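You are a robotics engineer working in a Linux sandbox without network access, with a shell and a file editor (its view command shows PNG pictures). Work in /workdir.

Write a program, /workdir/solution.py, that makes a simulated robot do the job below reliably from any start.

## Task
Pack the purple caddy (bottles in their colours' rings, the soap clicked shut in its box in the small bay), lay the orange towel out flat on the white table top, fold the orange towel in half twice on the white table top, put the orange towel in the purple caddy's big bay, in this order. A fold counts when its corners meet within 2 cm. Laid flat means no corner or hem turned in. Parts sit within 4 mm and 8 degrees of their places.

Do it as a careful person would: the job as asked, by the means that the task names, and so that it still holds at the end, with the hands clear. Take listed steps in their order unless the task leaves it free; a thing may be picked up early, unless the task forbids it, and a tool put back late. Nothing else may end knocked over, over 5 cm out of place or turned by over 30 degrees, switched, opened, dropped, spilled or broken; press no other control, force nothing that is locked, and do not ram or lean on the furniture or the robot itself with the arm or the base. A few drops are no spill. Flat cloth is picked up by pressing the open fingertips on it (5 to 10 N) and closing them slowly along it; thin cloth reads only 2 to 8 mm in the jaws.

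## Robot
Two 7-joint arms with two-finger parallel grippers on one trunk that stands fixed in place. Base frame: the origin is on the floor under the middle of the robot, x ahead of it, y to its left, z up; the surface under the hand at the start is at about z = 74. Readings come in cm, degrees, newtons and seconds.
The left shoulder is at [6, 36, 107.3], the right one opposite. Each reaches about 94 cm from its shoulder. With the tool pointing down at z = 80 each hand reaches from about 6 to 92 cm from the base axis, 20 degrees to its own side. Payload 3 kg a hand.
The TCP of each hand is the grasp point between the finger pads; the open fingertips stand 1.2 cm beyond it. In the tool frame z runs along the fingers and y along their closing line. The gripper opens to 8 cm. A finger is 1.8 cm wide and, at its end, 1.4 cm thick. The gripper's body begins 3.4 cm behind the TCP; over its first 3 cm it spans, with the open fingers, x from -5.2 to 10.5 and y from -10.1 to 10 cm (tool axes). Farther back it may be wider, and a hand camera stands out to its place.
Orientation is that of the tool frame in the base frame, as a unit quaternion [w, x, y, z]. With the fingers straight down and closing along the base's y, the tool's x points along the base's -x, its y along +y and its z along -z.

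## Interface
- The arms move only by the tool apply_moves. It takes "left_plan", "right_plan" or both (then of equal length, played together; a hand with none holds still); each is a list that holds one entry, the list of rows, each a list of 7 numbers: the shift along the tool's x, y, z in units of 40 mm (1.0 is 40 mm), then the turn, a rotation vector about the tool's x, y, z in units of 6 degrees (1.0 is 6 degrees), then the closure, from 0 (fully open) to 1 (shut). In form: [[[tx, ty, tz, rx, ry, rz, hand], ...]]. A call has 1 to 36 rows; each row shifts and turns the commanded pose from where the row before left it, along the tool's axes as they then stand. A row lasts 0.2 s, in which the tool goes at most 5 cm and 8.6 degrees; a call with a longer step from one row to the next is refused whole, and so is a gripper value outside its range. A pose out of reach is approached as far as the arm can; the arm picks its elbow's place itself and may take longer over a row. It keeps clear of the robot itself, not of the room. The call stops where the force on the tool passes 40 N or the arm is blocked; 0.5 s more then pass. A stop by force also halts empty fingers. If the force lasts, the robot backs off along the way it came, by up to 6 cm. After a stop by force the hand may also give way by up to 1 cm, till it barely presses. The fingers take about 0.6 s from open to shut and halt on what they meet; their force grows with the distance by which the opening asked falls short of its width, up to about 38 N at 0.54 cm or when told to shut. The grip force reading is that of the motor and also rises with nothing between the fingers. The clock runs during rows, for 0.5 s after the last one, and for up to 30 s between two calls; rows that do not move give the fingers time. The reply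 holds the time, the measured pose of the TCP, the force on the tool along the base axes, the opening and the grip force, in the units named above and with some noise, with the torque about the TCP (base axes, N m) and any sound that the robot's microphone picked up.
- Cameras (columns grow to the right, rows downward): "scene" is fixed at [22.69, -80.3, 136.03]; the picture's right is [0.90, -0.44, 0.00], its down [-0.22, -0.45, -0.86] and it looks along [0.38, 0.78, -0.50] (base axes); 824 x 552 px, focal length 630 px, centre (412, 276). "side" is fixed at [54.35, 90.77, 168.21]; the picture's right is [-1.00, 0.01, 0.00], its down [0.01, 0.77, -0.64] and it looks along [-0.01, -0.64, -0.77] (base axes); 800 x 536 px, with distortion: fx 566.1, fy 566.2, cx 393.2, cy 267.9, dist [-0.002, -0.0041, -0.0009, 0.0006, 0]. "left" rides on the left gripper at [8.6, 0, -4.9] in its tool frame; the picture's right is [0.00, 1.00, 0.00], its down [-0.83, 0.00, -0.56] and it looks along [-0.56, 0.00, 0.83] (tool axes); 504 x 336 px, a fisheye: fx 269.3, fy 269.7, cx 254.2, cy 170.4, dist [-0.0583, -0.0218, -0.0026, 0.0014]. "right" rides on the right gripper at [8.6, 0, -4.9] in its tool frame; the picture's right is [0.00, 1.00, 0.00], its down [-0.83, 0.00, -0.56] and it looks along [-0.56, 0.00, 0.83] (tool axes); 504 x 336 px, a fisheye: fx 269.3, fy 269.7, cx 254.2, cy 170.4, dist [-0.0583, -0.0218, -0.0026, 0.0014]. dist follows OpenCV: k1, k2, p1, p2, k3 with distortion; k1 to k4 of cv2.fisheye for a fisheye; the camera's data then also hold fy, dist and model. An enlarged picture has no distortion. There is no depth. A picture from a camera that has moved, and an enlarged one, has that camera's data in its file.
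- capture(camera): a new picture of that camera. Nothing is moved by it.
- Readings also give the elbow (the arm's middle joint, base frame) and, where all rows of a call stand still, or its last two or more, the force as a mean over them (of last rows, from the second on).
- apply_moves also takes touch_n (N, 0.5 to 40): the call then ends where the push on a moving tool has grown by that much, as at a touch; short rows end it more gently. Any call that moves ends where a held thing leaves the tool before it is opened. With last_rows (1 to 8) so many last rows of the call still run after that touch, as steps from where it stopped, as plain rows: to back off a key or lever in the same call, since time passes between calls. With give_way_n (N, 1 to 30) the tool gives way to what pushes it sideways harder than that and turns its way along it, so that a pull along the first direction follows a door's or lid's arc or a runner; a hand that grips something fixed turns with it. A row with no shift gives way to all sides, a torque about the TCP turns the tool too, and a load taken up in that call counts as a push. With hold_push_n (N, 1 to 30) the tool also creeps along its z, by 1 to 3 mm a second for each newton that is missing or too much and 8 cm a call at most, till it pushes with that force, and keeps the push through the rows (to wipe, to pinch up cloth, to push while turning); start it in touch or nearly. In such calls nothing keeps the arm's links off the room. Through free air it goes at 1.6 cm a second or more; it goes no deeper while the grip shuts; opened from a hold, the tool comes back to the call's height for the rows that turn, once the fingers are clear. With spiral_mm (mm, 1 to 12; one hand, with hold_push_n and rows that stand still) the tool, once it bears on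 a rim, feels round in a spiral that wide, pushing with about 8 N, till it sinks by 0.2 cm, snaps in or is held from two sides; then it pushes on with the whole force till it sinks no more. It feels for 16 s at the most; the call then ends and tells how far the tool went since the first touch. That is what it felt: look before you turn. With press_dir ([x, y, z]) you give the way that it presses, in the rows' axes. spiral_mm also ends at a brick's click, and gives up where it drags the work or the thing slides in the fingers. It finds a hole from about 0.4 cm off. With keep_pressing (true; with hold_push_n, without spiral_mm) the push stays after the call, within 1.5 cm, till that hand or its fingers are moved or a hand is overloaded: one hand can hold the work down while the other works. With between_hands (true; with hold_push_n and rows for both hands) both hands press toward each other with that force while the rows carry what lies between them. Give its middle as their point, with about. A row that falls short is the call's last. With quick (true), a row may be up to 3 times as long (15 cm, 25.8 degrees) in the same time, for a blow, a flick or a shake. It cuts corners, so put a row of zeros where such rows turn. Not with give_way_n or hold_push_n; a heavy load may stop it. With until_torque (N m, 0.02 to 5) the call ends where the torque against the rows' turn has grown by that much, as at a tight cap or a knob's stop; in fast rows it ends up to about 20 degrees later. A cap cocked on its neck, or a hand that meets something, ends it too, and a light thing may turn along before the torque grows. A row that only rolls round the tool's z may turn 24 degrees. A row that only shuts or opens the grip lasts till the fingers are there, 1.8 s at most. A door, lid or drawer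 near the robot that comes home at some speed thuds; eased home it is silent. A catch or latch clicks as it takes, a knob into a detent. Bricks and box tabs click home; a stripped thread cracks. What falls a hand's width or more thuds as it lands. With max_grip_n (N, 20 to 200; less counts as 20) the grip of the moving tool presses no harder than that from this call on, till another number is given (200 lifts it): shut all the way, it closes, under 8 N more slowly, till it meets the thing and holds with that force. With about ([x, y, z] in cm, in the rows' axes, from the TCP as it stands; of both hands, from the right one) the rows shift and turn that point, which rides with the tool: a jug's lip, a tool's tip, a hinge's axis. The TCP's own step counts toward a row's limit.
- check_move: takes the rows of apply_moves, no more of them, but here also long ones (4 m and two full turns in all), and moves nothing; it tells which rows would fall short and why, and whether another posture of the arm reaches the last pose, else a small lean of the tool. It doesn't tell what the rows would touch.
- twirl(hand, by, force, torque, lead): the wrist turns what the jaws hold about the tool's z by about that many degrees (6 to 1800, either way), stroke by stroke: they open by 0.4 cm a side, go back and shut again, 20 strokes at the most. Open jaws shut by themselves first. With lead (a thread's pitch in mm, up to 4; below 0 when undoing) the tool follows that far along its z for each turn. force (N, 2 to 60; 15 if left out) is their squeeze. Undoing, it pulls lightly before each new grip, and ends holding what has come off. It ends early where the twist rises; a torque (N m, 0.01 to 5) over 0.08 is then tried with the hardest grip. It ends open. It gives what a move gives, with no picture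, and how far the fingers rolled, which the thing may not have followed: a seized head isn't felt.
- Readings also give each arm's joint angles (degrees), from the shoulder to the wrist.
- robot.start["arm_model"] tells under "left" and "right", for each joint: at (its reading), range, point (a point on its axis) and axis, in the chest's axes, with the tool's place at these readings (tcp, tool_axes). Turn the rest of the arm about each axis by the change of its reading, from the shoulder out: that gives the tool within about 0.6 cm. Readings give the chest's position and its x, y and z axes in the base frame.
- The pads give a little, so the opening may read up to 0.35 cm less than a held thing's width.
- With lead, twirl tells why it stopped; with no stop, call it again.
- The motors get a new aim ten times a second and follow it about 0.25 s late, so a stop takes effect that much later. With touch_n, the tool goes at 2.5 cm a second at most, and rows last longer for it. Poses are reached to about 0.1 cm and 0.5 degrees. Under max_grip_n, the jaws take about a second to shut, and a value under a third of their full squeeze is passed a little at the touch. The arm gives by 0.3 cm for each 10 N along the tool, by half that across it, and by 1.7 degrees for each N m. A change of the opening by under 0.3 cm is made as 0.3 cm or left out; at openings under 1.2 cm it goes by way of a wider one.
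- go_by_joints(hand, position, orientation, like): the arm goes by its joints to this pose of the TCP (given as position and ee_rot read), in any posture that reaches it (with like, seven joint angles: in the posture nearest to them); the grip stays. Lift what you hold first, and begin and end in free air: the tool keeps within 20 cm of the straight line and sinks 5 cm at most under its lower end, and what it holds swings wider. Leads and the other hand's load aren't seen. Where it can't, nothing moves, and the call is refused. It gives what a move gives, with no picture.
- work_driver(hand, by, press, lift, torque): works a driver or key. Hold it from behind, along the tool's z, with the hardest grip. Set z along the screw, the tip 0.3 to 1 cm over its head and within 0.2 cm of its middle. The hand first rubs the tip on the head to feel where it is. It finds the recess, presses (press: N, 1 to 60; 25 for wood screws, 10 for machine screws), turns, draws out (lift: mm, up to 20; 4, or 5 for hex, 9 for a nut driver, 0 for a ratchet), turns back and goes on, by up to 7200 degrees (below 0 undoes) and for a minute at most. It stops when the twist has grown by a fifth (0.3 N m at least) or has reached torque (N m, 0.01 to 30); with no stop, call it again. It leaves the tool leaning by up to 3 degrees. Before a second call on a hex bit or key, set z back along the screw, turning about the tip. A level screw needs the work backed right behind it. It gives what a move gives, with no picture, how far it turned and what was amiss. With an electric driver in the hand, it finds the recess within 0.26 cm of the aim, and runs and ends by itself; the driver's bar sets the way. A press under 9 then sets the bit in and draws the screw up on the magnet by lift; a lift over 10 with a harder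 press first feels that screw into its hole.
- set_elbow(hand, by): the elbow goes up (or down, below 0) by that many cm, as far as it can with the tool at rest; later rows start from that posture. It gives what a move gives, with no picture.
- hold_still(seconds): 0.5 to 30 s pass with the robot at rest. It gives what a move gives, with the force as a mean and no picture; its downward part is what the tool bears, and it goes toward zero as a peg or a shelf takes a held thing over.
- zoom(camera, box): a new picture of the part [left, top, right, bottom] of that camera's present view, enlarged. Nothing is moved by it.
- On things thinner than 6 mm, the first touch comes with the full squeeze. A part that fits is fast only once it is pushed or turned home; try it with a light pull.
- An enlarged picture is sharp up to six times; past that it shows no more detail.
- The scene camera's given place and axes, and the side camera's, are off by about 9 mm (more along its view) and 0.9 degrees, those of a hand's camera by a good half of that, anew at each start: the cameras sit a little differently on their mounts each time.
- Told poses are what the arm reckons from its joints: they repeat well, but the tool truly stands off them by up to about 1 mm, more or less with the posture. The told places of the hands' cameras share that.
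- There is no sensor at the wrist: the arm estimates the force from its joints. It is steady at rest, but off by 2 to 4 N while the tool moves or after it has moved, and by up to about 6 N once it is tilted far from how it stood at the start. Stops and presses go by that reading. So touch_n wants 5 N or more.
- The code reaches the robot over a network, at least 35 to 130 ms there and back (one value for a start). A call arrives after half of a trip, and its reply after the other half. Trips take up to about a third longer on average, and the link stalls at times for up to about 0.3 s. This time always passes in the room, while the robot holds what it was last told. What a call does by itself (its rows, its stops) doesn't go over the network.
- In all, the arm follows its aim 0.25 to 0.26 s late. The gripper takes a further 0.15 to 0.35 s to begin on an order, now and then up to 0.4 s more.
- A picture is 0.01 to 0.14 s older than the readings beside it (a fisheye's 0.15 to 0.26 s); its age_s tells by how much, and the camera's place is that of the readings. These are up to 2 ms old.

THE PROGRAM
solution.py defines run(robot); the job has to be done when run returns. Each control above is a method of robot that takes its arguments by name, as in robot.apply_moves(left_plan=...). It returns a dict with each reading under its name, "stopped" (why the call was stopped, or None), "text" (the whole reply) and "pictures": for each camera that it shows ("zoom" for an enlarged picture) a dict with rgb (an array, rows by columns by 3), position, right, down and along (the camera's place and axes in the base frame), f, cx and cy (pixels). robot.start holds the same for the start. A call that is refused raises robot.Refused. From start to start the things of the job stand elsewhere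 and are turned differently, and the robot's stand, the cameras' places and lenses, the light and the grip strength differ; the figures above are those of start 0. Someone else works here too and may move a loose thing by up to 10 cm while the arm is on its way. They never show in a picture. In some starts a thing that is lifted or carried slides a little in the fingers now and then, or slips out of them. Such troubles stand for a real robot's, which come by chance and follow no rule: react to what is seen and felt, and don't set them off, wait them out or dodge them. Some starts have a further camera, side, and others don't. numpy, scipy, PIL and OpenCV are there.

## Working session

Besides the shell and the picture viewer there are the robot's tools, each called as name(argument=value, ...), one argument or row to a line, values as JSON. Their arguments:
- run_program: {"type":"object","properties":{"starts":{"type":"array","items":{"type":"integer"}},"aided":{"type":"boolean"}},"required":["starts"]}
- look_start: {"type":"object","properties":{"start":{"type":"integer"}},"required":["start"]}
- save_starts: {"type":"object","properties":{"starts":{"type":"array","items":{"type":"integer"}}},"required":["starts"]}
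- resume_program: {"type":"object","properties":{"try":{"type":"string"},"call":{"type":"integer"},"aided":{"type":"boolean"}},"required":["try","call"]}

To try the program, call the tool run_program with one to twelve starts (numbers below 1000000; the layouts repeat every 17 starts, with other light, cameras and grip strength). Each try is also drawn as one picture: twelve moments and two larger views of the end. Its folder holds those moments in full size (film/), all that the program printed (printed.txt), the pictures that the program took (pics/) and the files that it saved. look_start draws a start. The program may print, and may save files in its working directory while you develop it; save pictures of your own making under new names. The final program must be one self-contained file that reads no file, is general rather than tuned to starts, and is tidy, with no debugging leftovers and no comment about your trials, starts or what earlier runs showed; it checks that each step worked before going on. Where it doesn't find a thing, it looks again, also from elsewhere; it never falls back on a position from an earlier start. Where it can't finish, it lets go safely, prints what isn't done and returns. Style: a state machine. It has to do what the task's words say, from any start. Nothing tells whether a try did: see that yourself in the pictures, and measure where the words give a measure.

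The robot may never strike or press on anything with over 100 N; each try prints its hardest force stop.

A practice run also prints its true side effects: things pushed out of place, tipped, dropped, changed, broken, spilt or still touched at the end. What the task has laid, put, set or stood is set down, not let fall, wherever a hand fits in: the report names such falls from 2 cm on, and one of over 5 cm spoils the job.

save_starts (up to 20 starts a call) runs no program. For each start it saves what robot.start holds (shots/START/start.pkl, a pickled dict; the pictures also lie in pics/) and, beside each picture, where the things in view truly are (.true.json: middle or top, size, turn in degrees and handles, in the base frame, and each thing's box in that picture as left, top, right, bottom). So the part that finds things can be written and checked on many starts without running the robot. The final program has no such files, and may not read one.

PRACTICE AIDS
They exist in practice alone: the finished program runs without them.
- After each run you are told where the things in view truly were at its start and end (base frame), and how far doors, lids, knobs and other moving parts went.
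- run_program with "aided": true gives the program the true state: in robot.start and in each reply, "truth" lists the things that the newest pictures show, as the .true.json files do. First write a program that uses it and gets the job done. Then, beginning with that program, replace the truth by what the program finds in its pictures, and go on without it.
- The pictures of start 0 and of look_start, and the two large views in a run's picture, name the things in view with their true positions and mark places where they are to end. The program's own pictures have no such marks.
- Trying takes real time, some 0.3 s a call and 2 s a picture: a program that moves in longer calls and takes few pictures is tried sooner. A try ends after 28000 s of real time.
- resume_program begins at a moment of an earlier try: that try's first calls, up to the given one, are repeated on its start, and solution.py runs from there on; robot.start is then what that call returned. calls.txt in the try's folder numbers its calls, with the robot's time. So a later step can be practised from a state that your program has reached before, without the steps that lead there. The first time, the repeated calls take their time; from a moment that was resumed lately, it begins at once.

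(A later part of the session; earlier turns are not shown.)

```bash
cd /workdir; cat dev/towel.py
```

```text
# ----------------------------------------------------------- handling cloth

PINCH_OPENING = 6.5
SCOOP_SINK = 0.3              # a scoop is aimed this far under the table top, so that both fingertips bear firmly
TOUCH_Z = CLOTH_Z + TIP       # the TCP's height with the fingertips on one layer
HOVER_Z = 89.0
TWO_HAND_HANG, ONE_HAND_HANG = 110.0, 126.0      # heights at which the towel hangs free
TRAILING = ((0.0, ONE_HAND_HANG), (18.0, 116.0), (44.0, 89.0))          # way and height of a hand that draws it along
SETTING_DOWN = ((4.0, ONE_HAND_HANG), (6.0, 108.0), (35.0, 81.0))


class Fingers:
    """Looking at the towel, pinching it and letting go of it."""

    def __init__(self, rig, world, hands):
        self.rig, self.world, self.hands = rig, world, hands
        self.holding = []             # the hands that hold the towel, the older grip first
        self.deeper = 0.0             # how much further in the next scoop begins

    @property
    def site(self):
        """Where the middle of the spread towel's near hem is to lie."""
        world = self.world
        return np.array([max(world.low[0] + 4.0, 41.0), (world.caddy.points[:, 1].max() + world.high[1]) / 2 + 1.0])

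    def lookout(self, hand, place=None):
        """A pose from which the hand's camera has this place, or its side of the site, right under it."""
        place = self.site + [TOWEL_WIDTH / 2, 18.0 * SIDE[hand]] if place is None else place
        pose = Pose(at(place, 118.0), 0.0, np.array([-17.0, 0.0]))
        return pose.moved(unit(at(SHOULDER[hand] - pose.p, 0.0)) * max(3.0 - reach_margin(hand, pose), 0.0))

    def aside(self, hand):
        """Where a hand waits while the other one works."""
        return Pose(np.array([32.0, SIDE[hand] * max(SIDE[hand] * self.site[1] + 34.0, 42.0), 108.0]), -45.0 * SIDE[hand])

    def travel(self, goals):
        """Brings the hands to these poses together."""
        rig, hands = self.rig, self.hands
        for hand in goals:
            if hands.parked(hand):
                rig.go({hand: GATE[hand]})
        rig.go({hand: hands.route(hand, goal) for hand, goal in goals.items()})
        for hand in goals:
            rig.untwist(hand, 15.0)

    def look(self, hand, z=CLOTH_Z):
        cloth = Cloth(self.rig.look(hand), self.world.low, self.world.high, z)
        show(self.rig, [cloth], 'over' if self.rig.aim[hand].p[2] > 110 else 'close')  # DBG
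        return cloth

    def overview(self, z=CLOTH_Z):
        """The towel from above: from over the site, or else from over the caddy."""
        for goals in ({hand: self.lookout(hand) for hand in HANDS}, {"right": self.lookout("right", self.world.caddy.p)}):
            self.travel(goals)
            cloths = [cloth for cloth in (self.look(hand, z) for hand in goals) if cloth.share > 0.0]
            if any(cloth.whole for cloth in cloths):
                break
        if not cloths:
            raise Setback("the towel is not to be seen")
        return max(cloths, key=lambda cloth: (cloth.whole, -norm(cloth.chart.view.p[:2] - cloth.border.mean(axis=0))))

    def pose_at(self, hand, xy, yaw, opening=PINCH_OPENING, z=TOUCH_Z):
        """The pose for a pinch there, leaned about the closing line where the reach needs it; None if there is none."""
        obstacles = self.world.obstacles()
        for angle in (0.0, 10.0, -10.0, 20.0, -20.0, 30.0, -30.0):
            pose = unwound(hand, Pose(at(xy, z), yaw, angle * direction(yaw)))
            if (min(reach_margin(hand, pose), reach_margin(hand, pose.at_height(FREE_Z))) > 0.7
                    and obstacles.clearance(hand_points(pose, opening)) > 0.3):
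                return pose
        return None

    def feel_down(self, hand, force, sink=0.0):
        """Lowers the fingertips on to the cloth, but never quite on to the bare table."""
        rig = self.rig
        floor = rig.aim[hand].raised(TABLE_Z + 0.2 - hand_points(rig.pose(hand), rig.opening[hand])[:, 2].min())
        rig.move({hand: floor}, 0.35, touch_n=force)
        if sink:
            rig.move({hand: floor.at_height(max(rig.aim[hand].p[2] - sink, floor.p[2]))})

    def press(self, poses, opening, sink):
        rig = self.rig
        rig.opening.update({hand: opening for hand in poses})
        rig.go({hand: pose.raised(4.0) for hand, pose in poses.items()})
        for hand in poses:
            self.feel_down(hand, 7.0, sink)
        st(rig, 'pressed', poses)  # DBG

    def pinch(self, poses, opening=PINCH_OPENING, sink=0.25):
        """Presses the open fingertips on the cloth and shuts them slowly along it."""
        self.press(poses, opening, sink)
        self.holding += list(poses)
        for rows in (6, 2):
            self.rig.grip({hand: 0.0 for hand in poses}, rows)
        st(self.rig, 'pinched', poses)  # DBG
        self.check_hold()

    def scoop(self, hand, end, inward, rise, least, span=FULL_OPENING):
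        """Takes all the layers of a folded end. The inner fingertip stands on them, so high over the table, while the
        outer one starts at `end`, on the table, and pushes them against it. If the jaws then read less than they should,
        a layer is missing: the end is put back, and the next try begins further in."""
        rig, end = self.rig, end + self.deeper * inward

        def pose(opening):
            lean = min(np.degrees(np.arcsin(rise / (opening + FINGER))), 25.0)
            (cos, sin), heel = direction(lean), at(end + (span - opening - FINGER) * inward, TABLE_Z - SCOOP_SINK)
            return Pose(heel + (opening / 2 + FINGER) * at(cos * inward, sin) - TIP * at(sin * inward, -cos),
                        wrap(heading(inward) + 90.0, 180.0), lean * inward)
        openings = np.linspace(span, least + 0.1, round(2.5 * (span - least)))
        poses = [pose(opening) for opening in openings]
        if self.world.obstacles().clearance(np.vstack([hand_points(pose, 1.0) for pose in poses])) < 0.0:
            raise Setback("there is no room at the towel's end")
        rig.opening[hand] = span
        rig.go({hand: poses[0].raised(3.0)})
        rig.go({hand: poses[0]}, 0.4)
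        st(rig, f'pressed {poses[0].p}', [hand])  # DBG
        towel_now(rig, 'before')  # DBG
        self.holding.append(hand)
        rig.glide(hand, poses[1:], openings[1:])
        rig.grip({hand: 0.0})
        st(rig, 'pinched', [hand])  # DBG
        width = rig.width(hand)
        if width < least:
            rig.glide(hand, poses[::-1], openings[::-1])
            self.holding, self.deeper = [], (self.deeper + 0.35) % 1.0
            raise Setback(f"the jaws read only {width:.2f} cm round the towel's end")
        self.deeper = 0.0

    def check_hold(self, least=0.12):
        for hand in self.holding:
            if self.rig.width(hand) < least:
                raise Setback(f"the {hand} hand has no hold of the towel")

    def carry(self, stations, step=3.0):
        """Leads the hands with the towel through these stations, each a pose for every hand that moves."""
        self.rig.go({hand: [station[hand] for station in stations] for hand in stations[0]}, step)
        self.check_hold()

    def open(self, hands, opening=PINCH_OPENING, rows=4):
        self.rig.grip({hand: opening for hand in hands}, rows)
        self.rig.grip({hand: opening for hand in hands})
        self.holding = [hand for hand in self.holding if hand not in hands]

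    def lift_off(self, hands):
        rig = self.rig
        rig.go({hand: rig.aim[hand].at_height(max(rig.aim[hand].p[2], FREE_Z)) for hand in hands}, 2.0)
        rig.opening.update({hand: FULL_OPENING for hand in hands})

    def release(self, hands):
        """Sets the fingertips down, opens them along the cloth and draws them up."""
        for hand in hands:
            self.feel_down(hand, 6.0)
        st(self.rig, 'set down', hands)  # DBG
        self.open(hands)
        self.lift_off(hands)

    def draw(self, stations):
        """Lets the towel hang from the one hand that holds it and draws it across the site; returns where from and which way."""
        rig, hand = self.rig, self.holding[0]
        start, way = self.site + [0.0, -7.0 - 9.0 * SIDE[hand]], unit([26.0, 36.0 * SIDE[hand]])
        path = [leaned_out(hand, at(start + far * way, z), heading(-way)) for far, z in stations]
        self.travel({OTHER[hand]: self.aside(OTHER[hand])})
        self.carry([{hand: rig.aim[hand].at_height(max(rig.aim[hand].p[2], 104.0))}, {hand: path[0]}])
        rig.untwist(hand, 15.0)
        rig.wait(1.0)
        self.carry([{hand: pose} for pose in path[1:]], 2.0)
        return start, way

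    def drop_older_grip(self):
        self.open(self.holding[:1], FULL_OPENING, 1)

    def set_down(self):
        """Draws the towel out on the site and lets go of it; returns where that was."""
        if len(self.holding) > 1:
            self.drop_older_grip()
        hand = self.holding[0]
        self.draw(SETTING_DOWN)
        self.release([hand])
        return self.rig.aim[hand].p[:2]

    def take_anywhere(self, cloth, z=TOUCH_Z):
        """Pinches the towel as near its middle as a hand can get; returns that hand."""
        middle = cloth.border.mean(axis=0)
        for xy in sorted(cloth.chart.xy[cloth.mask][::97], key=lambda xy: norm(xy - middle)):
            for hand, yaw in ((hand, yaw) for hand in reversed(HANDS) for yaw in (0.0, 90.0, -90.0, 180.0)):
                pose = self.pose_at(hand, xy, yaw, z=z)
                if pose is not None:
                    self.travel({OTHER[hand]: self.aside(OTHER[hand])})
                    self.travel({hand: pose.at_height(FREE_Z)})
                    self.pinch({hand: pose})
                    return hand
        raise Setback("the towel can't be reached")

    def forget_lost(self):
        """Opens and lifts the hands that have no hold."""
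        rig = self.rig
        for hand in HANDS:
            if hand not in self.holding or rig.width(hand) < 0.12:
                self.open([hand])
                self.lift_off([hand])


PINCH_DEPTH = 4.0             # how far in from a tip the fingers take it
HEM_GAPS = (33.0, 41.0)       # so far apart are hands that hold the ends of a long hem
DIAGONAL_GAP = 45.5           # and from this far they hold opposite corners
HEM_DROP, DIAGONAL_DROP = 25.0, 21.5             # how far the towel hangs down from these lines
LEAST_SPAN = 28.0             # the hands need so much room between them
BUNCH = 1.1                   # jaws that read more hold several parts of the towel, which then does not unfold


class Spreading:
    """Lays the towel out. What hangs lowest is a corner, and trails flat when it is drawn over the table.
    So the hands take turns till they hold opposite corners, and from there get to the ends of a long hem."""

    def __init__(self, rig, world, fingers):
        self.rig, self.world, self.fingers = rig, world, fingers
        self.way = None               # with a long hem in the hands: toward which side it is laid
        self.clean = {}               # hand: whether it holds one layer of a flat corner
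        self.bunch = None             # where a grip was given up that led nowhere
        self.by_hem = False           # whether the last spreading began with a hem

    def pose_for(self, hand, tip, turns=(0.0,)):
        poses = (self.fingers.pose_at(hand, tip.p + PINCH_DEPTH * tip.inward, heading(tip.inward) + spin) for spin in turns)
        return next((pose for pose in poses if pose is not None), None)

    def sight(self, hand, tip, reach=4.5):
        """The tip as the hand sees it from close by."""
        cloth = self.fingers.look(hand)
        near = [other for other in cloth.tips() if norm(other.p - tip.p) < reach]
        if not near and cloth.gap(tip.p) > 2.5:
            raise Setback("the towel is not where it was")
        return min(near, key=lambda other: norm(other.p - tip.p) + 30.0 * other.fill, default=tip)

    def take(self, tips, turns=(0.0,)):
        """Looks at each tip from close by and pinches it."""
        self.fingers.travel({hand: self.pose_for(hand, tip, turns).at_height(FREE_Z) for hand, tip in tips.items()})
        seen = {hand: self.sight(hand, tip) for hand, tip in tips.items()}
        self.fingers.pinch({hand: self.pose_for(hand, seen[hand], turns) or self.pose_for(hand, tip, turns)
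                            for hand, tip in tips.items()})
        self.clean.update({hand: tip.flat and self.rig.width(hand) < 0.65 for hand, tip in seen.items()})
        log('   grips', self.clean, [tip.fill for tip in seen.values()])  # DBG

    def free_hem(self, cloth):
        """The ends of a long hem that lies straight and open, for the left and the right hand; None if there is none."""
        corners = [tip for tip in cloth.tips() if tip.flat]
        hems = []
        for left, right in ((a, b) for a in corners for b in corners if a.p[1] - b.p[1] > 15.0):
            along, length = unit(right.p - left.p), norm(right.p - left.p)
            square = all(0.4 < cosine < 0.92 for cosine in (left.inward @ along, -right.inward @ along))
            bow = max(cloth.gap(left.p + s * length * along) for s in np.linspace(0.1, 0.9, 9))
            if 39.0 < length < 48.0 and square and bow < 4.0 and self.pose_for("left", left) and self.pose_for("right", right):
                hems.append((bow - length, {"left": left, "right": right}))
        return min(hems, key=lambda hem: hem[0])[1] if hems else None

    def begin(self, cloth):
        """Takes a long hem if the towel lies nearly open, or else the tip that is most like a corner, or else its middle."""
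        fingers, hem = self.fingers, self.free_hem(cloth) if cloth.share > 0.7 and not self.by_hem else None
        shunned = cloth.border.mean(axis=0) if self.bunch is None else self.bunch
        self.way, self.clean, self.bunch, self.by_hem = None, dict.fromkeys(HANDS, False), None, hem is not None
        log('   tips', [(tip.p, tip.fill) for tip in cloth.tips()], 'hem', hem and [t.p for t in hem.values()])  # DBG
        if hem is not None:
            self.take(hem)
            self.way = -np.sign(hem["left"].inward[0] + hem["right"].inward[0])
            return

        def doubt(option):
            hand, tip = option
            strain = abs(norm(tip.p - SHOULDER[hand][:2]) - 55.0)
            return tip.fill + 0.2 * (tip.fill < 0.19) - 0.007 * norm(tip.p - shunned) + 0.001 * strain
        turns = (0.0, 180.0)
        options = [(hand, tip) for tip in cloth.tips() for hand in HANDS if self.pose_for(hand, tip, turns)]
        if not options:
            fingers.take_anywhere(cloth)
        for tries_left in (2, 1, 0) if options else ():
            hand, tip = min(options, key=doubt)
            options = [option for option in options if norm(option[1].p - tip.p) > 8.0]
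            fingers.travel({OTHER[hand]: fingers.aside(OTHER[hand])})
            self.take({hand: tip}, turns)
            if self.rig.width(hand) < BUNCH or not (options and tries_left):
                return
< truncated lines 282-326 >
...+ height, gap)
                    for far, height in ((-17.0, drop + 8.0), (-19.0, drop + 3.0), (-5.0, drop - 6.0), (10.5, 3.1))]
        self.fingers.carry(stations[:2], 2.0)
        self.rig.wait(1.5)
        self.fingers.carry(stations[2:], 2.0)
        st(self.rig, 'laid')  # DBG

    def lay_flaps(self, way, free):
        """Lays the towel from opposite corners and lets go with one hand; returns what that hand sees of it."""
        self.lay(way, DIAGONAL_DROP)
        self.fingers.release([free])
        self.fingers.travel({free: self.fingers.lookout(free)})
        cloth = self.fingers.look(free)
        log('   flaps', OTHER[free], way, cloth.slant(), [(tip.p, tip.fill, norm(tip.p - self.rig.aim[OTHER[free]].p[:2])) for tip in cloth.tips()])  # DBG
        return cloth, [tip for tip in cloth.tips() if self.pose_for(free, tip)]

    def change_corner(self):
        """From opposite corners the towel is laid as two flaps, one on the other. The better grip stays. The flap with
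        its long hem in that grip has to be on top, which its stripes tell; the other hand goes to that flap's corner."""
        rig, way = self.rig, 1.0
        free, keeper = sorted(self.fingers.holding, key=self.clean.get)
        cloth, tips = self.lay_flaps(way, free)
        if tips and cloth.slant() * SIDE[keeper] > 0.0:
            self.take({free: max(tips, key=lambda tip: SIDE[free] * tip.p[1])})
            way = -1.0
            cloth, tips = self.lay_flaps(way, free)
        kept = rig.aim[keeper].p[:2]
        tips = [tip for tip in tips if way * (kept - tip.p)[0] > 10.0 and 31.0 < norm(tip.p - kept) < 46.0 and tip.fill < 0.37]
        if tips and cloth.slant() * SIDE[keeper] * way < 0.0:
            self.take({free: tips[0]})
            self.way = -way

    def step(self):
        """The next move with the towel in the hands."""
        fingers = self.fingers
        if len(fingers.holding) == 1:
            return self.trail()
        gap = self.stretch(self.way or 1.0)
        if self.way is not None and HEM_GAPS[0] < gap < HEM_GAPS[1]:
            self.lay(self.way, HEM_DROP)
            fingers.release(HANDS)
        elif self.way is None and gap >= DIAGONAL_GAP:
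            self.change_corner()
        else:
            fingers.drop_older_grip()

    def draw_hem(self, corners, way, x):
        """Presses a fingertip on each end of the far or the near hem and draws it taut, to lie along this x."""
        rig, fingers, inset = self.rig, self.fingers, 2.5
        goals = self.abreast(x - way * inset, TOUCH_Z, TOWEL_LENGTH - 2.0 * inset)
        guesses = {hand: Tip(corner, unit([-way, -SIDE[hand]]), 0.25) for hand, corner in corners.items()}

        def over(hand, tip):
            pose = leaned_out(hand, at(tip.p + inset * np.sqrt(2.0) * tip.inward, TOUCH_Z), goals[hand].yaw, 1.0)
            return replace(pose, lean=max(pose.lean, goals[hand].lean, key=norm))
        fingers.travel({hand: over(hand, tip).at_height(HOVER_Z) for hand, tip in guesses.items()})
        fingers.press({hand: over(hand, self.sight(hand, tip, 11.0)) for hand, tip in guesses.items()}, 0.0, 0.1)
        rig.move({hand: replace(rig.aim[hand], p=at(goals[hand].p, rig.aim[hand].p[2])) for hand in HANDS}, 0.7)
        st(rig, 'drawn')  # DBG
        fingers.lift_off(HANDS)

    def smooth(self, sheet):
        """Draws the waves out of the open towel, by its far hem and then by its near hem, and leaves it on the site."""
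        site, corners = self.fingers.site[0], {hand: sheet.near(hand) for hand in HANDS}
        near = max(site + 1.5, max(corner[0] for corner in corners.values())) + 1.0
        if near < site + 6.0:
            self.draw_hem({hand: sheet.far(hand) for hand in HANDS}, 1.0, near + TOWEL_WIDTH)
            corners = {hand: np.array([near, corner[1]]) for hand, corner in corners.items()}
        self.draw_hem(corners, -1.0, site)


HEM_GRIP, SIDE_GRIP = 2.5, 3.0                 # how far in from the far hem and from its ends it is pinched
PINCH_DRAG = 2.7                               # that pinch draws the whole towel this far along
FLAPS = (5.75, 6.7)                            # in each fold the hem comes to lie this far beyond the fingers
STAGGER, STEP = 0.5, 0.9                       # the first fold is made so much to the right, which leaves this step at the left:
TOP_SHORT = 0.7                                # the second pushes the inner layer out, and its top is to end so much before that
TOP_PLAY = (-1.0, 2.0)                         # or within these bounds
TWO_LAYERS, FOUR_LAYERS = 0.6, 1.15            # the least that the jaws read round a scooped end
TURNING_OVER = ((17.0, 13.0), (9.0, 9.0), (3.0, 3.0), (0.0, 0.0))          # the way left and the height, in the second fold
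UNROLLING = ((3.5, 0.5), (9.0, 1.5))           # way and rise of the opened fingers that sweep the hem flat
STOWING = ((18.5, 28.0), (18.5, 20.0), (16.5, 18.5), (1.5, 3.0), (0.0, 0.0))          # the way left and the height, in the bay
STOWED_GRIP = np.array([5.0, -2.0, 3.0])       # where the fingers end, from the middle of the big bay's floor
PACKET_SIZES = ((16.5, 10.5), (26.0, 17.0))    # least and greatest length and width of the folded towel's orange


class Folding:
    """Folds the flat towel, far hem on to near hem and then left end on to right end, and puts it in the caddy."""

    def __init__(self, rig, world, fingers):
        self.rig, self.world, self.fingers = rig, world, fingers
        self.bordered = False         # whether the end that comes on top has the pale border
        self.short = 0.0              # how far the layers under it stand out

    def sight_corner(self, hand, guess, outwards):
        """The corner near this place as the hand sees it from close by."""
        corner = self.fingers.look(hand).corner(guess, np.array(outwards))
        log('   corner', hand, guess, corner)  # DBG
        true_corners(self.rig, '')  # DBG
        if corner is None or norm(corner - guess) > 3.0:
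            raise Setback("the towel is not where it was")
        return corner

    def sight_end(self, hand, guess, outward, ahead, bordered, z):
        """The near corner of a folded end's top layer, which lies at height z, as the hand sees it from over its stripe."""
        self.fingers.travel({hand: leaned_out(hand, at(guess - 11.0 * outward + 4.0 * ahead, HOVER_Z + 1.0), heading(ahead))})
        corner = self.fingers.look(hand, z).end(guess, outward, ahead, bordered)
        log('   end', hand, guess, corner, bordered)  # DBG
        true_corners(self.rig, '')  # DBG
        if corner is None or norm(corner - guess) > 4.0:
            raise Setback("the towel's end is not where it should be")
        return corner

    def unroll(self, hands, way):
        """Lets go of a hem that has been turned over, and sweeps it flat."""
        rig = self.rig
        st(rig, 'turned over', hands)  # DBG
        towel_now(rig, 'over')  # DBG
        self.fingers.open(hands, 4.0, 1)
        rig.go({hand: [leaned_out(hand, rig.aim[hand].p + at(far * way, rise), rig.aim[hand].yaw, 1.0) for far, rise in UNROLLING]
                for hand in hands}, 0.4)
        log('   swept', [rig.aim[h].lean for h in hands])  # DBG
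        self.fingers.lift_off(hands)
        towel_now(rig, 'swept')  # DBG

    def first(self, sheet):
        """Both hands bring the far hem over; halfway they look where the near one has got to."""
        rig, fingers, way = self.rig, self.fingers, -sheet.ahead
        sides = {hand: SIDE[hand] * sheet.left for hand in HANDS}

        def grip(hand, corner):
            pose = fingers.pose_at(hand, corner + HEM_GRIP * way - SIDE_GRIP * sides[hand], heading(-sides[hand]))
            if pose is None:
                raise Setback("the towel's hem is out of reach")
            return pose

        def bow(shares, meets):
            ends = {hand: at(meets[hand] - FLAPS[0] * way - SIDE_GRIP * sides[hand] - STAGGER * sheet.left, TOUCH_Z + 1.2)
                    for hand in HANDS}
            return [{hand: start.moved((ends[hand] - start.p) * (1.0 - np.cos(np.pi * s)) / 2 + UP * 6.0 * np.sin(np.pi * s))
                     for hand, start in starts.items()} for s in shares]
        fingers.travel({hand: grip(hand, sheet.far(hand)).at_height(HOVER_Z) for hand in HANDS})
        fingers.pinch({hand: grip(hand, self.sight_corner(hand, sheet.far(hand), (-way, sides[hand]))) for hand in HANDS}, sink=0.6)
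        fingers.check_hold(0.37)
        starts, meets = dict(rig.aim), {hand: sheet.near(hand) - PINCH_DRAG * way for hand in HANDS}
        fingers.carry(bow(np.linspace(0.1, 0.5, 5), meets), 2.0)
        meets = {hand: self.sight_corner(hand, meets[hand], (way, sides[hand])) for hand in HANDS}
        stations = bow(np.linspace(0.6, 1.0, 5), meets)
        fingers.carry(stations, 2.0)
        for hand, pose in stations[-1].items():
            rig.settle(hand, pose)
        self.unroll(HANDS, way)

    def second(self, cloth):
        """One hand brings the left end over, and then looks whether it has met the right one."""
        rig, fingers, hand, sheet = self.rig, self.fingers, "left", cloth.sheet()
        way, ahead, self.bordered = -sheet.left, sheet.ahead, cloth.bordered(sheet.left)
        fingers.travel({"right": fingers.aside("right")})
        right = self.sight_end(hand, sheet.near("right"), way, ahead, not self.bordered, CLOTH_Z + 0.7)
        left = self.sight_end(hand, sheet.near("left"), -way, ahead, self.bordered, CLOTH_Z + 0.7)
        fingers.scoop(hand, left - (STEP + 0.45) * way + TOWEL_WIDTH / 4 * ahead, way, 0.5, TWO_LAYERS)
        goal = at(right - (FLAPS[1] + TOP_SHORT) * way + TOWEL_WIDTH / 4 * ahead, TOUCH_Z + 2.25)
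        far = (goal - rig.aim[hand].p)[:2] @ way
        path = [leaned_out(hand, goal + at(-left_over * way, height), heading(ahead), 1.0)
                for left_over, height in ((far - 2.0, 1.0), (far - 10.0, 9.0)) + TURNING_OVER]
        fingers.carry([{hand: pose} for pose in path], 2.0)
        rig.settle(hand, path[-1])
        self.unroll([hand], way)
        self.brush(hand, right + 1.8 * ahead, way)
        top = self.sight_end(hand, right - TOP_SHORT * way, way, ahead, self.bordered, CLOTH_Z + 2.0)
        self.short = (right - top) @ way
        log('   short', self.short, 'aside', (right - top) @ ahead)  # DBG
        if not TOP_PLAY[0] < self.short < TOP_PLAY[1]:
            raise Setback("the towel's corners do not meet")

    def brush(self, hand, end, way):
        """Strokes the shut fingertips close over the top layer, which may have stayed curled back, out to its end."""
        rig = self.rig
        stroke = [leaned_out(hand, at(end + far * way, TOUCH_Z + 2.6), rig.aim[hand].yaw, 1.0) for far in (-12.0, 3.0)]
        rig.opening[hand] = 0.0
        rig.go({hand: [stroke[0].at_height(FREE_Z), stroke[0]]}, 3.0)
        rig.go({hand: stroke[1]}, 0.6)
        self.fingers.lift_off([hand])

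    def stow(self, sheet):
        """Lifts the folded towel by its open end and draws it lengthways into the big bay, its closed end trailing."""
        rig, fingers, caddy, hand = self.rig, self.fingers, self.world.caddy, "right"
        way = direction(wrap(caddy.yaw, 180.0))
        fingers.travel({"left": fingers.aside("left")})
        top = self.sight_end(hand, sheet.near("right"), -sheet.left, sheet.ahead, self.bordered, CLOTH_Z + 2.0)
        fingers.scoop(hand, top - (max(self.short, 0.0) + 0.5) * sheet.left + 4.5 * sheet.ahead, sheet.left, 1.15, FOUR_LAYERS)
        goal = caddy.place(BIG_BAY) + turn_z(heading(way)) @ STOWED_GRIP
        goal = replace(leaned_out(hand, goal + at(3.5 * way, 0.0), heading(way) + 90.0, 1.0), p=goal)
        path = [goal.moved(at(-left_over * way, height)) for left_over, height in STOWING]
        peeled = Pose(rig.aim[hand].p + at(16.0 * sheet.left, 20.0), heading(sheet.ahead))
        fingers.carry([{hand: pose} for pose in (peeled, peeled.at_height(path[0].p[2]))], 2.5)
        self.check_hanging(hand)
        fingers.carry([{hand: path[0]}], 2.5)
        rig.wait(1.0)
        st(rig, 'over the bay', [hand])  # DBG
        fingers.carry([{hand: pose} for pose in path[1:-1]], 1.5)
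        rig.move({hand: path[-1]}, 0.4, touch_n=6.0)
        st(rig, 'in the bay', [hand])  # DBG
        towel_now(rig, 'down')  # DBG
        fingers.check_hold()
        spread = np.linspace(0.0, FULL_OPENING - rig.width(hand), 11)[1:]
        rig.glide(hand, [rig.aim[hand].moved(-goal.R[:, 1] * more / 2) for more in spread], rig.width(hand) + spread)
        fingers.holding = []
        fingers.lift_off([hand])

    def check_hanging(self, hand):
        """The other hand looks under the lifted towel: a layer that has slipped out of the grip reaches down to the table."""
        grip, watch = self.rig.aim[hand].p, self.fingers.aside(OTHER[hand]).at_height(118.0)
        self.rig.go({OTHER[hand]: replace(watch, yaw=heading(grip - watch.p))})
        upright = np.array([[1.0, 0.0, 0.0], UP, [0.0, -1.0, 0.0]])
        chart = Chart(self.rig.look(OTHER[hand]), [-10.0, 0.0], [10.0, 30.0], 0.2, at(grip, TABLE_Z), upright)
        cv2.imwrite('hang%d.png' % _SHOWN[0], (chart.rgb // np.where(chart.seen, 1, 2)[..., None]).clip(0, 255).astype(np.uint8).transpose(1, 0, 2)[::-1, :, ::-1])  # DBG
        lowest = chart.xy[chart.mask("orange", 0.6), 1].min(initial=np.inf)
        log('   hangs down to', lowest, chart.seen.mean())  # DBG
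        if lowest < 7.0:
            raise Setback("a layer of the towel has slipped out of the grip")

    def view_of_bay(self):
        fingers = self.fingers
        fingers.travel({"left": fingers.aside("left")})
        fingers.travel({"right": fingers.lookout("right", self.world.caddy.place(BIG_BAY))})
        return fingers.look("right", CLOTH_Z + 1.8)

    def in_bay(self, cloth):
        """The towel's orange as places along and across the big bay, from its middle."""
        caddy = self.world.caddy
        return (cloth.chart.xy[cloth.orange] - caddy.place(BIG_BAY)[:2]) @ caddy.R[:2, :2]

    def on_caddy(self, cloth):
        return (abs(self.in_bay(cloth)) < BIG_BAY_SIZE / 2 + 1.0).all(axis=1).mean() > 0.4

    def check_stowed(self):
        cloth = self.view_of_bay()
        if not cloth.whole or cloth.share < 0.1:
            raise Setback("the towel is not to be seen in the big bay")
        ends = np.percentile(self.in_bay(cloth), [0.5, 99.5], axis=0)
        size = ends[1] - ends[0]
        log('   stowed', ends, size, cloth.share)  # DBG
        true_corners(self.rig, 'stowed')  # DBG
        if (abs(ends) > BIG_BAY_SIZE / 2 + 0.5).any() or (size < PACKET_SIZES[0]).any() or (size > PACKET_SIZES[1]).any():
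            raise Setback("the towel does not lie folded in the big bay")

    def retrieve(self):
        """Takes the towel out of the caddy, or off it, and sets it down on the site."""
        self.fingers.take_anywhere(self.view_of_bay(), TOUCH_Z + 1.6)
        self.fingers.set_down()
```

```bash
cd /workdir; cat dev/job.py; cat dev/x_quick.py; cat dev/dbg.py
```

```text
# -------------------------------------------------------- the state machine

class State(Enum):
    """Each state has its method in Job, which does the step, checks it and returns the next state."""
    LOOK_ROUND = auto()
    PACK_BOTTLE = auto()
    PACK_SOAP = auto()
    PUT_LID_ON = auto()
    CLICK_LID = auto()
    PACK_BOX = auto()
    CHECK_CADDY = auto()
    REVIEW_TABLE = auto()
    JUDGE_TOWEL = auto()
    RETRIEVE = auto()
    SPREAD = auto()
    SMOOTH = auto()
    FOLD = auto()
    STOW = auto()
    CHECK_BAY = auto()
    REGAIN_TOWEL = auto()
    GIVE_UP = auto()
    LET_GO = auto()
    END = auto()


MOST_SETBACKS, MOST_STEPS = 20, 140
MOST_SETBACKS, MOST_STEPS = 14, 75  # DBG
BOX_TOLERANCES = (0.28, 0.35, 0.45)          # for the first setting down of the soap box, the second, and later ones


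class Job:
    def __init__(self, robot):
        self.rig, self.world = Rig(robot), World()
        self.hands = Hands(self.rig, self.world)
        self.survey = Survey(self.rig, self.world, self.hands)
        self.packing = Packing(self.rig, self.world, self.hands)
        self.fingers = Fingers(self.rig, self.world, self.hands)
        self.spreading = Spreading(self.rig, self.world, self.fingers)
        self.folding = Folding(self.rig, self.world, self.fingers)
        self.surveyed = self.clicked = self.packed = self.flat = self.stowed = False
        self.box_tries = self.smoothings = self.folds = self.misses = 0
        self.cloth = None             # the towel as it was last judged

    def run(self, state=State.LOOK_ROUND):
        steps = setbacks = 0
        while state is not State.END:
            if (steps > MOST_STEPS or setbacks > MOST_SETBACKS) and state is not State.LET_GO:
                state = State.GIVE_UP
            steps += 1
            log('STATE', state.name, self.rig.state['time_s'])  # DBG
            try:
                state = getattr(self, state.name.lower())()
            except Exception as setback:        # whatever it was, the hands must not be left as they are
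                print(f"{state.name}: {setback}")
                st(self.rig, 'SETBACK ' + repr(setback))  # DBG
                if not isinstance(setback, Setback): log('SETBACK', __import__('traceback').format_exc())  # DBG
                setbacks += 1
                state = self.after_setback(state)
        self.report()

    def after_setback(self, state):
        if state in (State.GIVE_UP, State.LET_GO):
            return State.LET_GO if state is State.GIVE_UP else State.END
        if not self.packed:
            return State.REVIEW_TABLE if self.surveyed else State.LOOK_ROUND
        return State.REGAIN_TOWEL

    def look_round(self):
        self.survey.first_look()
        self.surveyed = True
        return self.next_to_pack()

    def next_to_pack(self):
        loose = self.world.loose
        steps = ((State.PACK_BOTTLE, any(bottle.name in loose for bottle in BOTTLES)), (State.PACK_SOAP, SOAP.name in loose),
                 (State.PUT_LID_ON, LID.name in loose), (State.CLICK_LID, not self.clicked), (State.PACK_BOX, BOX.name in loose))
        return next((state for state, due in steps if due), State.CHECK_CADDY)

    def pack_bottle(self):
        self.packing.bottle(next(bottle for bottle in BOTTLES if bottle.name in self.world.loose))
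        return self.next_to_pack()

    def pack_soap(self):
        self.packing.soap()
        return self.next_to_pack()

    def put_lid_on(self):
        self.packing.lid()
        return self.next_to_pack()

    def click_lid(self):
        self.packing.click()
        self.clicked = True
        return self.next_to_pack()

    def pack_box(self):
        self.packing.box()
        self.box_tries += 1
        return State.CHECK_CADDY

    def check_caddy(self):
        tolerance = BOX_TOLERANCES[min(self.box_tries, len(BOX_TOLERANCES)) - 1]
        self.packing.check(self.survey.inspect_caddy(), tolerance)
        if self.world.loose:
            return self.next_to_pack()
        self.packed, self.world.towel = True, []
        log('PACKED')  # DBG
        _pickle.dump((self.rig.mounts, self.world.low, self.world.high, self.world.caddy.p, self.world.caddy.yaw, self.world.rings), open('world.pkl', 'wb'))  # DBG
        return State.JUDGE_TOWEL

    def review_table(self):
        for hand in HANDS:
            self.hands.let_go(hand)
        self.survey.review()
        return self.next_to_pack()

    def judge_towel(self):
        """Looks at how the towel lies, which is the check of the step before, and goes on from there."""
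        cloth = self.cloth = self.fingers.overview(CLOTH_Z + 0.5 * self.folds)
        on_table = not self.folding.on_caddy(cloth)
        if on_table and self.folds == 2 and cloth.lies_as(TOWEL_WIDTH / 2, TOWEL_LENGTH / 2, [1.5, 3.5], [1.8, 1.6], 2.5):
            return State.STOW
        if on_table and self.folds == 1 and cloth.lies_as(TOWEL_WIDTH / 2, TOWEL_LENGTH, [1.5, 2.0], [0.4, 1.8], 2.5):
            return State.FOLD
        self.folds = 0
        self.flat = (self.smoothings > 0 and cloth.share > 0.95
                     and cloth.lies_as(TOWEL_WIDTH, TOWEL_LENGTH, [1.2, 1.2], [2.0, 2.0], 1.3))
        if self.flat:
            return State.FOLD
        if cloth.share > 0.75 and cloth.lies_as(TOWEL_WIDTH, TOWEL_LENGTH, [8.0, 8.0], [3.0, 3.0], 3.0) and self.smoothings < 3:
            return State.SMOOTH
        self.smoothings = 0
        return State.SPREAD if on_table else State.RETRIEVE

    def retrieve(self):
        self.folding.retrieve()
        return State.JUDGE_TOWEL

    def spread(self):
        if self.fingers.holding:
            self.spreading.step()
        else:
            self.spreading.begin(self.cloth)
        self.misses = 0
        return State.SPREAD if self.fingers.holding else State.JUDGE_TOWEL

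    def smooth(self):
        self.smoothings += 1
        self.spreading.smooth(self.cloth.sheet())
        return State.JUDGE_TOWEL

    def fold(self):
        if self.folds:
            self.folding.second(self.cloth)
        else:
            self.folding.first(self.cloth.sheet())
        self.folds += 1
        return State.JUDGE_TOWEL

    def stow(self):
        self.folding.stow(self.cloth.sheet())
        return State.CHECK_BAY

    def check_bay(self):
        self.folding.check_stowed()
        self.stowed = True
        return State.END

    def regain_towel(self):
        """The spreading gets a second go with any grip that is left; a towel that was being folded or carried is set down."""
        fingers = self.fingers
        self.misses += 1
        fingers.forget_lost()
        if fingers.holding and self.flat:
            fingers.release(list(fingers.holding))
        elif fingers.holding and self.misses > 1:
            self.spreading.abandon()
        return State.SPREAD if fingers.holding else State.JUDGE_TOWEL

    def give_up(self):
        if self.packed:
            self.fingers.forget_lost()
        if self.fingers.holding:
            self.fingers.set_down()
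        for hand in HANDS:
            self.hands.let_go(hand)
        return State.END

    def let_go(self):
        """What could not be brought to a better place is set down where the hands are."""
        full = self.fingers.holding + list(self.hands.loads)
        if full:
            self.fingers.release(full)
        return State.END

    def report(self):
        steps = {"packing the caddy": self.packed, "laying the towel flat": self.flat,
                 "folding it twice": self.folds == 2, "putting it in the big bay": self.stowed}
        undone = [step for step, done in steps.items() if not done]
        print("Not done: " + ", ".join(undone) + "." if undone else "The job is done.")


def run(robot):
    Job(robot).run()

TOP_PLAY = (-3.0, 4.0)
_spread = Job.spread
def _quick(self):
    if _time.time() - _T0 > 1750 and not self.fingers.holding: return State.END
    if _time.time() - _T0 > 2000: return State.GIVE_UP
    return _spread(self)
Job.spread = _quick

# ---- development helpers
import time as _time, pickle as _pickle
_T0 = _time.time()
def log(*a):
    print('[%4.0f]' % (_time.time() - _T0), *[_r(x) for x in a], flush=True, file=_LOG)
_LOG = open('log.txt', 'a') if __name__ != 'lib' else None
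def _r(x):
    if isinstance(x, np.ndarray): return np.round(x, 2).tolist()
    if isinstance(x, (list, tuple)): return [_r(y) for y in x]
    return round(float(x), 2) if isinstance(x, (float, np.floating)) else x
def truth(rig, cam='scene'):
    r = rig.robot.capture(camera=cam)
    return {t['name']: t for t in r.get('truth', [])}
def st(rig, tag, hands=HANDS):
    log(tag, rig.state['time_s'], *[f"{h[0]} {rig.state[h+'_position']} F{rig.state[h+'_force']} w{rig.width(h)} J{np.round(rig.state[h+'_joint angles']).astype(int).tolist()}" for h in hands], rig.sounds, rig.state.get('stopped') and rig.state['stopped'][:90])
_NAMES = {'red bottle': 'rinse bottle', 'green bottle': 'shampoo bottle', 'soap': 'soap bar', 'soap box': 'soap box', 'lid': 'soap box lid', 'caddy': 'bath caddy'}
def true_of(rig, name):
    return {t['name']: t for t in rig.state.get('truth') or []}.get(_NAMES.get(name, name))
def report(rig, thing, tag):
    t = thing and true_of(rig, thing.name)
    if not t: return
    c = thing.place(UP * t['size'][2] / 2)
    log('   error', thing.name, tag, c - t['centre'], 'yaw', 0. if thing.round else wrap(thing.yaw - t['yaw'] - 90 * (thing.name == 'caddy'), 180.), 'true tilt', t.get('tilt'), 'at', t['centre'])
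_SHOWN = [0]
def show(rig, cloths, tag):
    t = true_of(rig, 'orange towel')
    ims = []
    for c in cloths:
        ch = c.chart
        im = (ch.rgb * 1.1).clip(0, 255).astype(np.uint8) // np.where(ch.seen, 1, 2).astype(np.uint8)[..., None]
        im = np.ascontiguousarray(im)
        cv2.drawContours(im, cv2.findContours(c.mask.astype(np.uint8), cv2.RETR_LIST, 1)[0], -1, (0, 0, 0), 1)
        px = lambda xy: tuple(int(v) for v in ((np.asarray(xy) - ch.low) / ch.cell)[::-1])
        for tip in c.tips(): cv2.line(im, px(tip.p), px(tip.p + 4 * tip.inward), (0, 0, 255), 2)
        for k, p in enumerate(t['own_corners'] if t else []):
            cv2.circle(im, px(ch.cast(np.array([p], float))[0]), 5, [(255, 0, 0), (0, 200, 0), (0, 160, 255), (255, 0, 255)][k], 2)
        ims.append(im[::-1, ::-1])
    _SHOWN[0] += 1
    cv2.imwrite('t%02d_%s.png' % (_SHOWN[0], tag), np.hstack(ims)[..., ::-1])
    if tag == 'over':
        c = list(cloths)[0]; s = c.sheet()
        log('  cloth', _SHOWN[0], 'share', c.share, 'whole', c.whole, 'sides', s.sides, 'gaps', [c.gap(p) for p in s.corners], 'corners', s.corners,
            'TRUE', t and (t.get('lies_open'), t['top_z'], t['own_corners']))
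def true_corners(rig, tag):
    t = true_of(rig, 'orange towel')
    if t: log('   TRUE', tag, t['own_corners'], t.get('lies_open'), t['top_z'])
def towel_now(rig, tag):
    if not rig.robot.start.get('truth'): return
    t = truth(rig).get('orange towel')
    if t: log('   NOW', tag, t['own_corners'], t['top_z'])
```

```bash
cd /workdir; cat fq.py cyc.py; ls runs | tail -30
```

```text
import sys,re,numpy as np,itertools
def spread(c): 
    c=np.array(c); return max(np.linalg.norm(a[:2]-b[:2]) for a,b in itertools.combinations(c,2)), max(np.linalg.norm(a-b) for a,b in itertools.combinations(c,2))
for s in sys.argv[2:]:
    print('==',s); state=None; seen=False
    for l in open(f'runs/{sys.argv[1]}_start{s}/log.txt'):
        l=l[7:].strip()
        if l.startswith('STATE'):
            if l.split()[1]!='JUDGE_TOWEL': state=l.split()[1]
            seen=False
        if state in('FOLD','STOW') and l.startswith('pinched'): print('   ',state,'jaws',re.findall(r' w(\S+)',l),end='')
        if state=='FOLD' and l.startswith('cloth') and not seen and 'TRUE' in l:
            m=re.search(r'share (\S+).*sides (\[.*?\]).*TRUE \[.*?(\[\[.*\]\])\]',l)
            if not m: print(l); continue
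            seen=True; c=np.array(eval(m[3]))
            if float(m[1])>0.38:
                o=c[np.argsort(c[:,1])]; r,lf=o[:2],o[2:]
                d=[p[np.argmax(p[:,2])]-p[np.argmin(p[:,2])] for p in (lf,r)]
                print(' strip',m[2],'top-bottom L',np.round(d[0],1),'%.1f'%np.linalg.norm(d[0]),'R',np.round(d[1],1),'%.1f'%np.linalg.norm(d[1]))
            else:
                o=c[np.argsort(c[:,2])]
                print(' packet',m[2],'%.2f %.2f'%spread(c),np.round(o[1:]-o[0],1).tolist())
        if l.startswith('TRUE stowed'):
            c=np.array(eval(re.search(r'(\[\[.*\]\])',l)[1])); o=c[np.argsort(c[:,2])]
            print(' stowed %.2f %.2f'%spread(c),np.round(o[1:]-o[0],1).tolist())
        if l.startswith('stowed'): print(' ',l[l.index(']]')+2:],end='')
import sys,glob,numpy as np
sp=lambda c:max(np.linalg.norm(a[:2]-b[:2]) for a in c for b in c)
R=[]
for d in sorted(glob.glob(f'runs/{sys.argv[1]}_start*')):
    k=0
    for l in open(d+'/log.txt'):
        if 'CYCLE FAILED' in l: print(d,l.strip()[:200])
        elif 'CYCLE' in l:
            c=eval(l[l.index('{'):]); c['d']=d[14:]; c['k']=k; k+=1; R.append(c)
for c in sorted(R,key=lambda c:(c['V'],sp(np.array(c['before'])))):
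    b,a,dn=(np.array(c[k]) for k in('before','after','down')); ax=np.array(c['axes'])
    bl=(b[:,:2]-b[0,:2])@ax.T; al=a[:,:2]-a[0,:2]
    print(c['V'],c['d'],c['k'],'w %.2f %.2f'%tuple(c['w']),'%.1f -> %.1f (%.1f)'%(sp(b),sp(a),sp(np.array(c['opened']))),'y',np.round(bl[1:,1],1).tolist(),'->',np.round(al[1:,1],1).tolist(),'x',np.round(bl[1:,0],1).tolist(),'->',np.round(al[1:,0],1).tolist(),'dz',np.round(dn[:,2],1).tolist())
120_start10
121_start10
122_start10
123_start10
124_start10
125_start10
126_start100
126_start106
126_start107
126_start108
126_start109
126_start110
126_start111
126_start112
126_start113
126_start114
126_start115
126_start116
127_start107
127_start111
127_start112
127_start117
127_start118
127_start119
127_start120
127_start121
127_start122
127_start123
127_start125
127_start126
```

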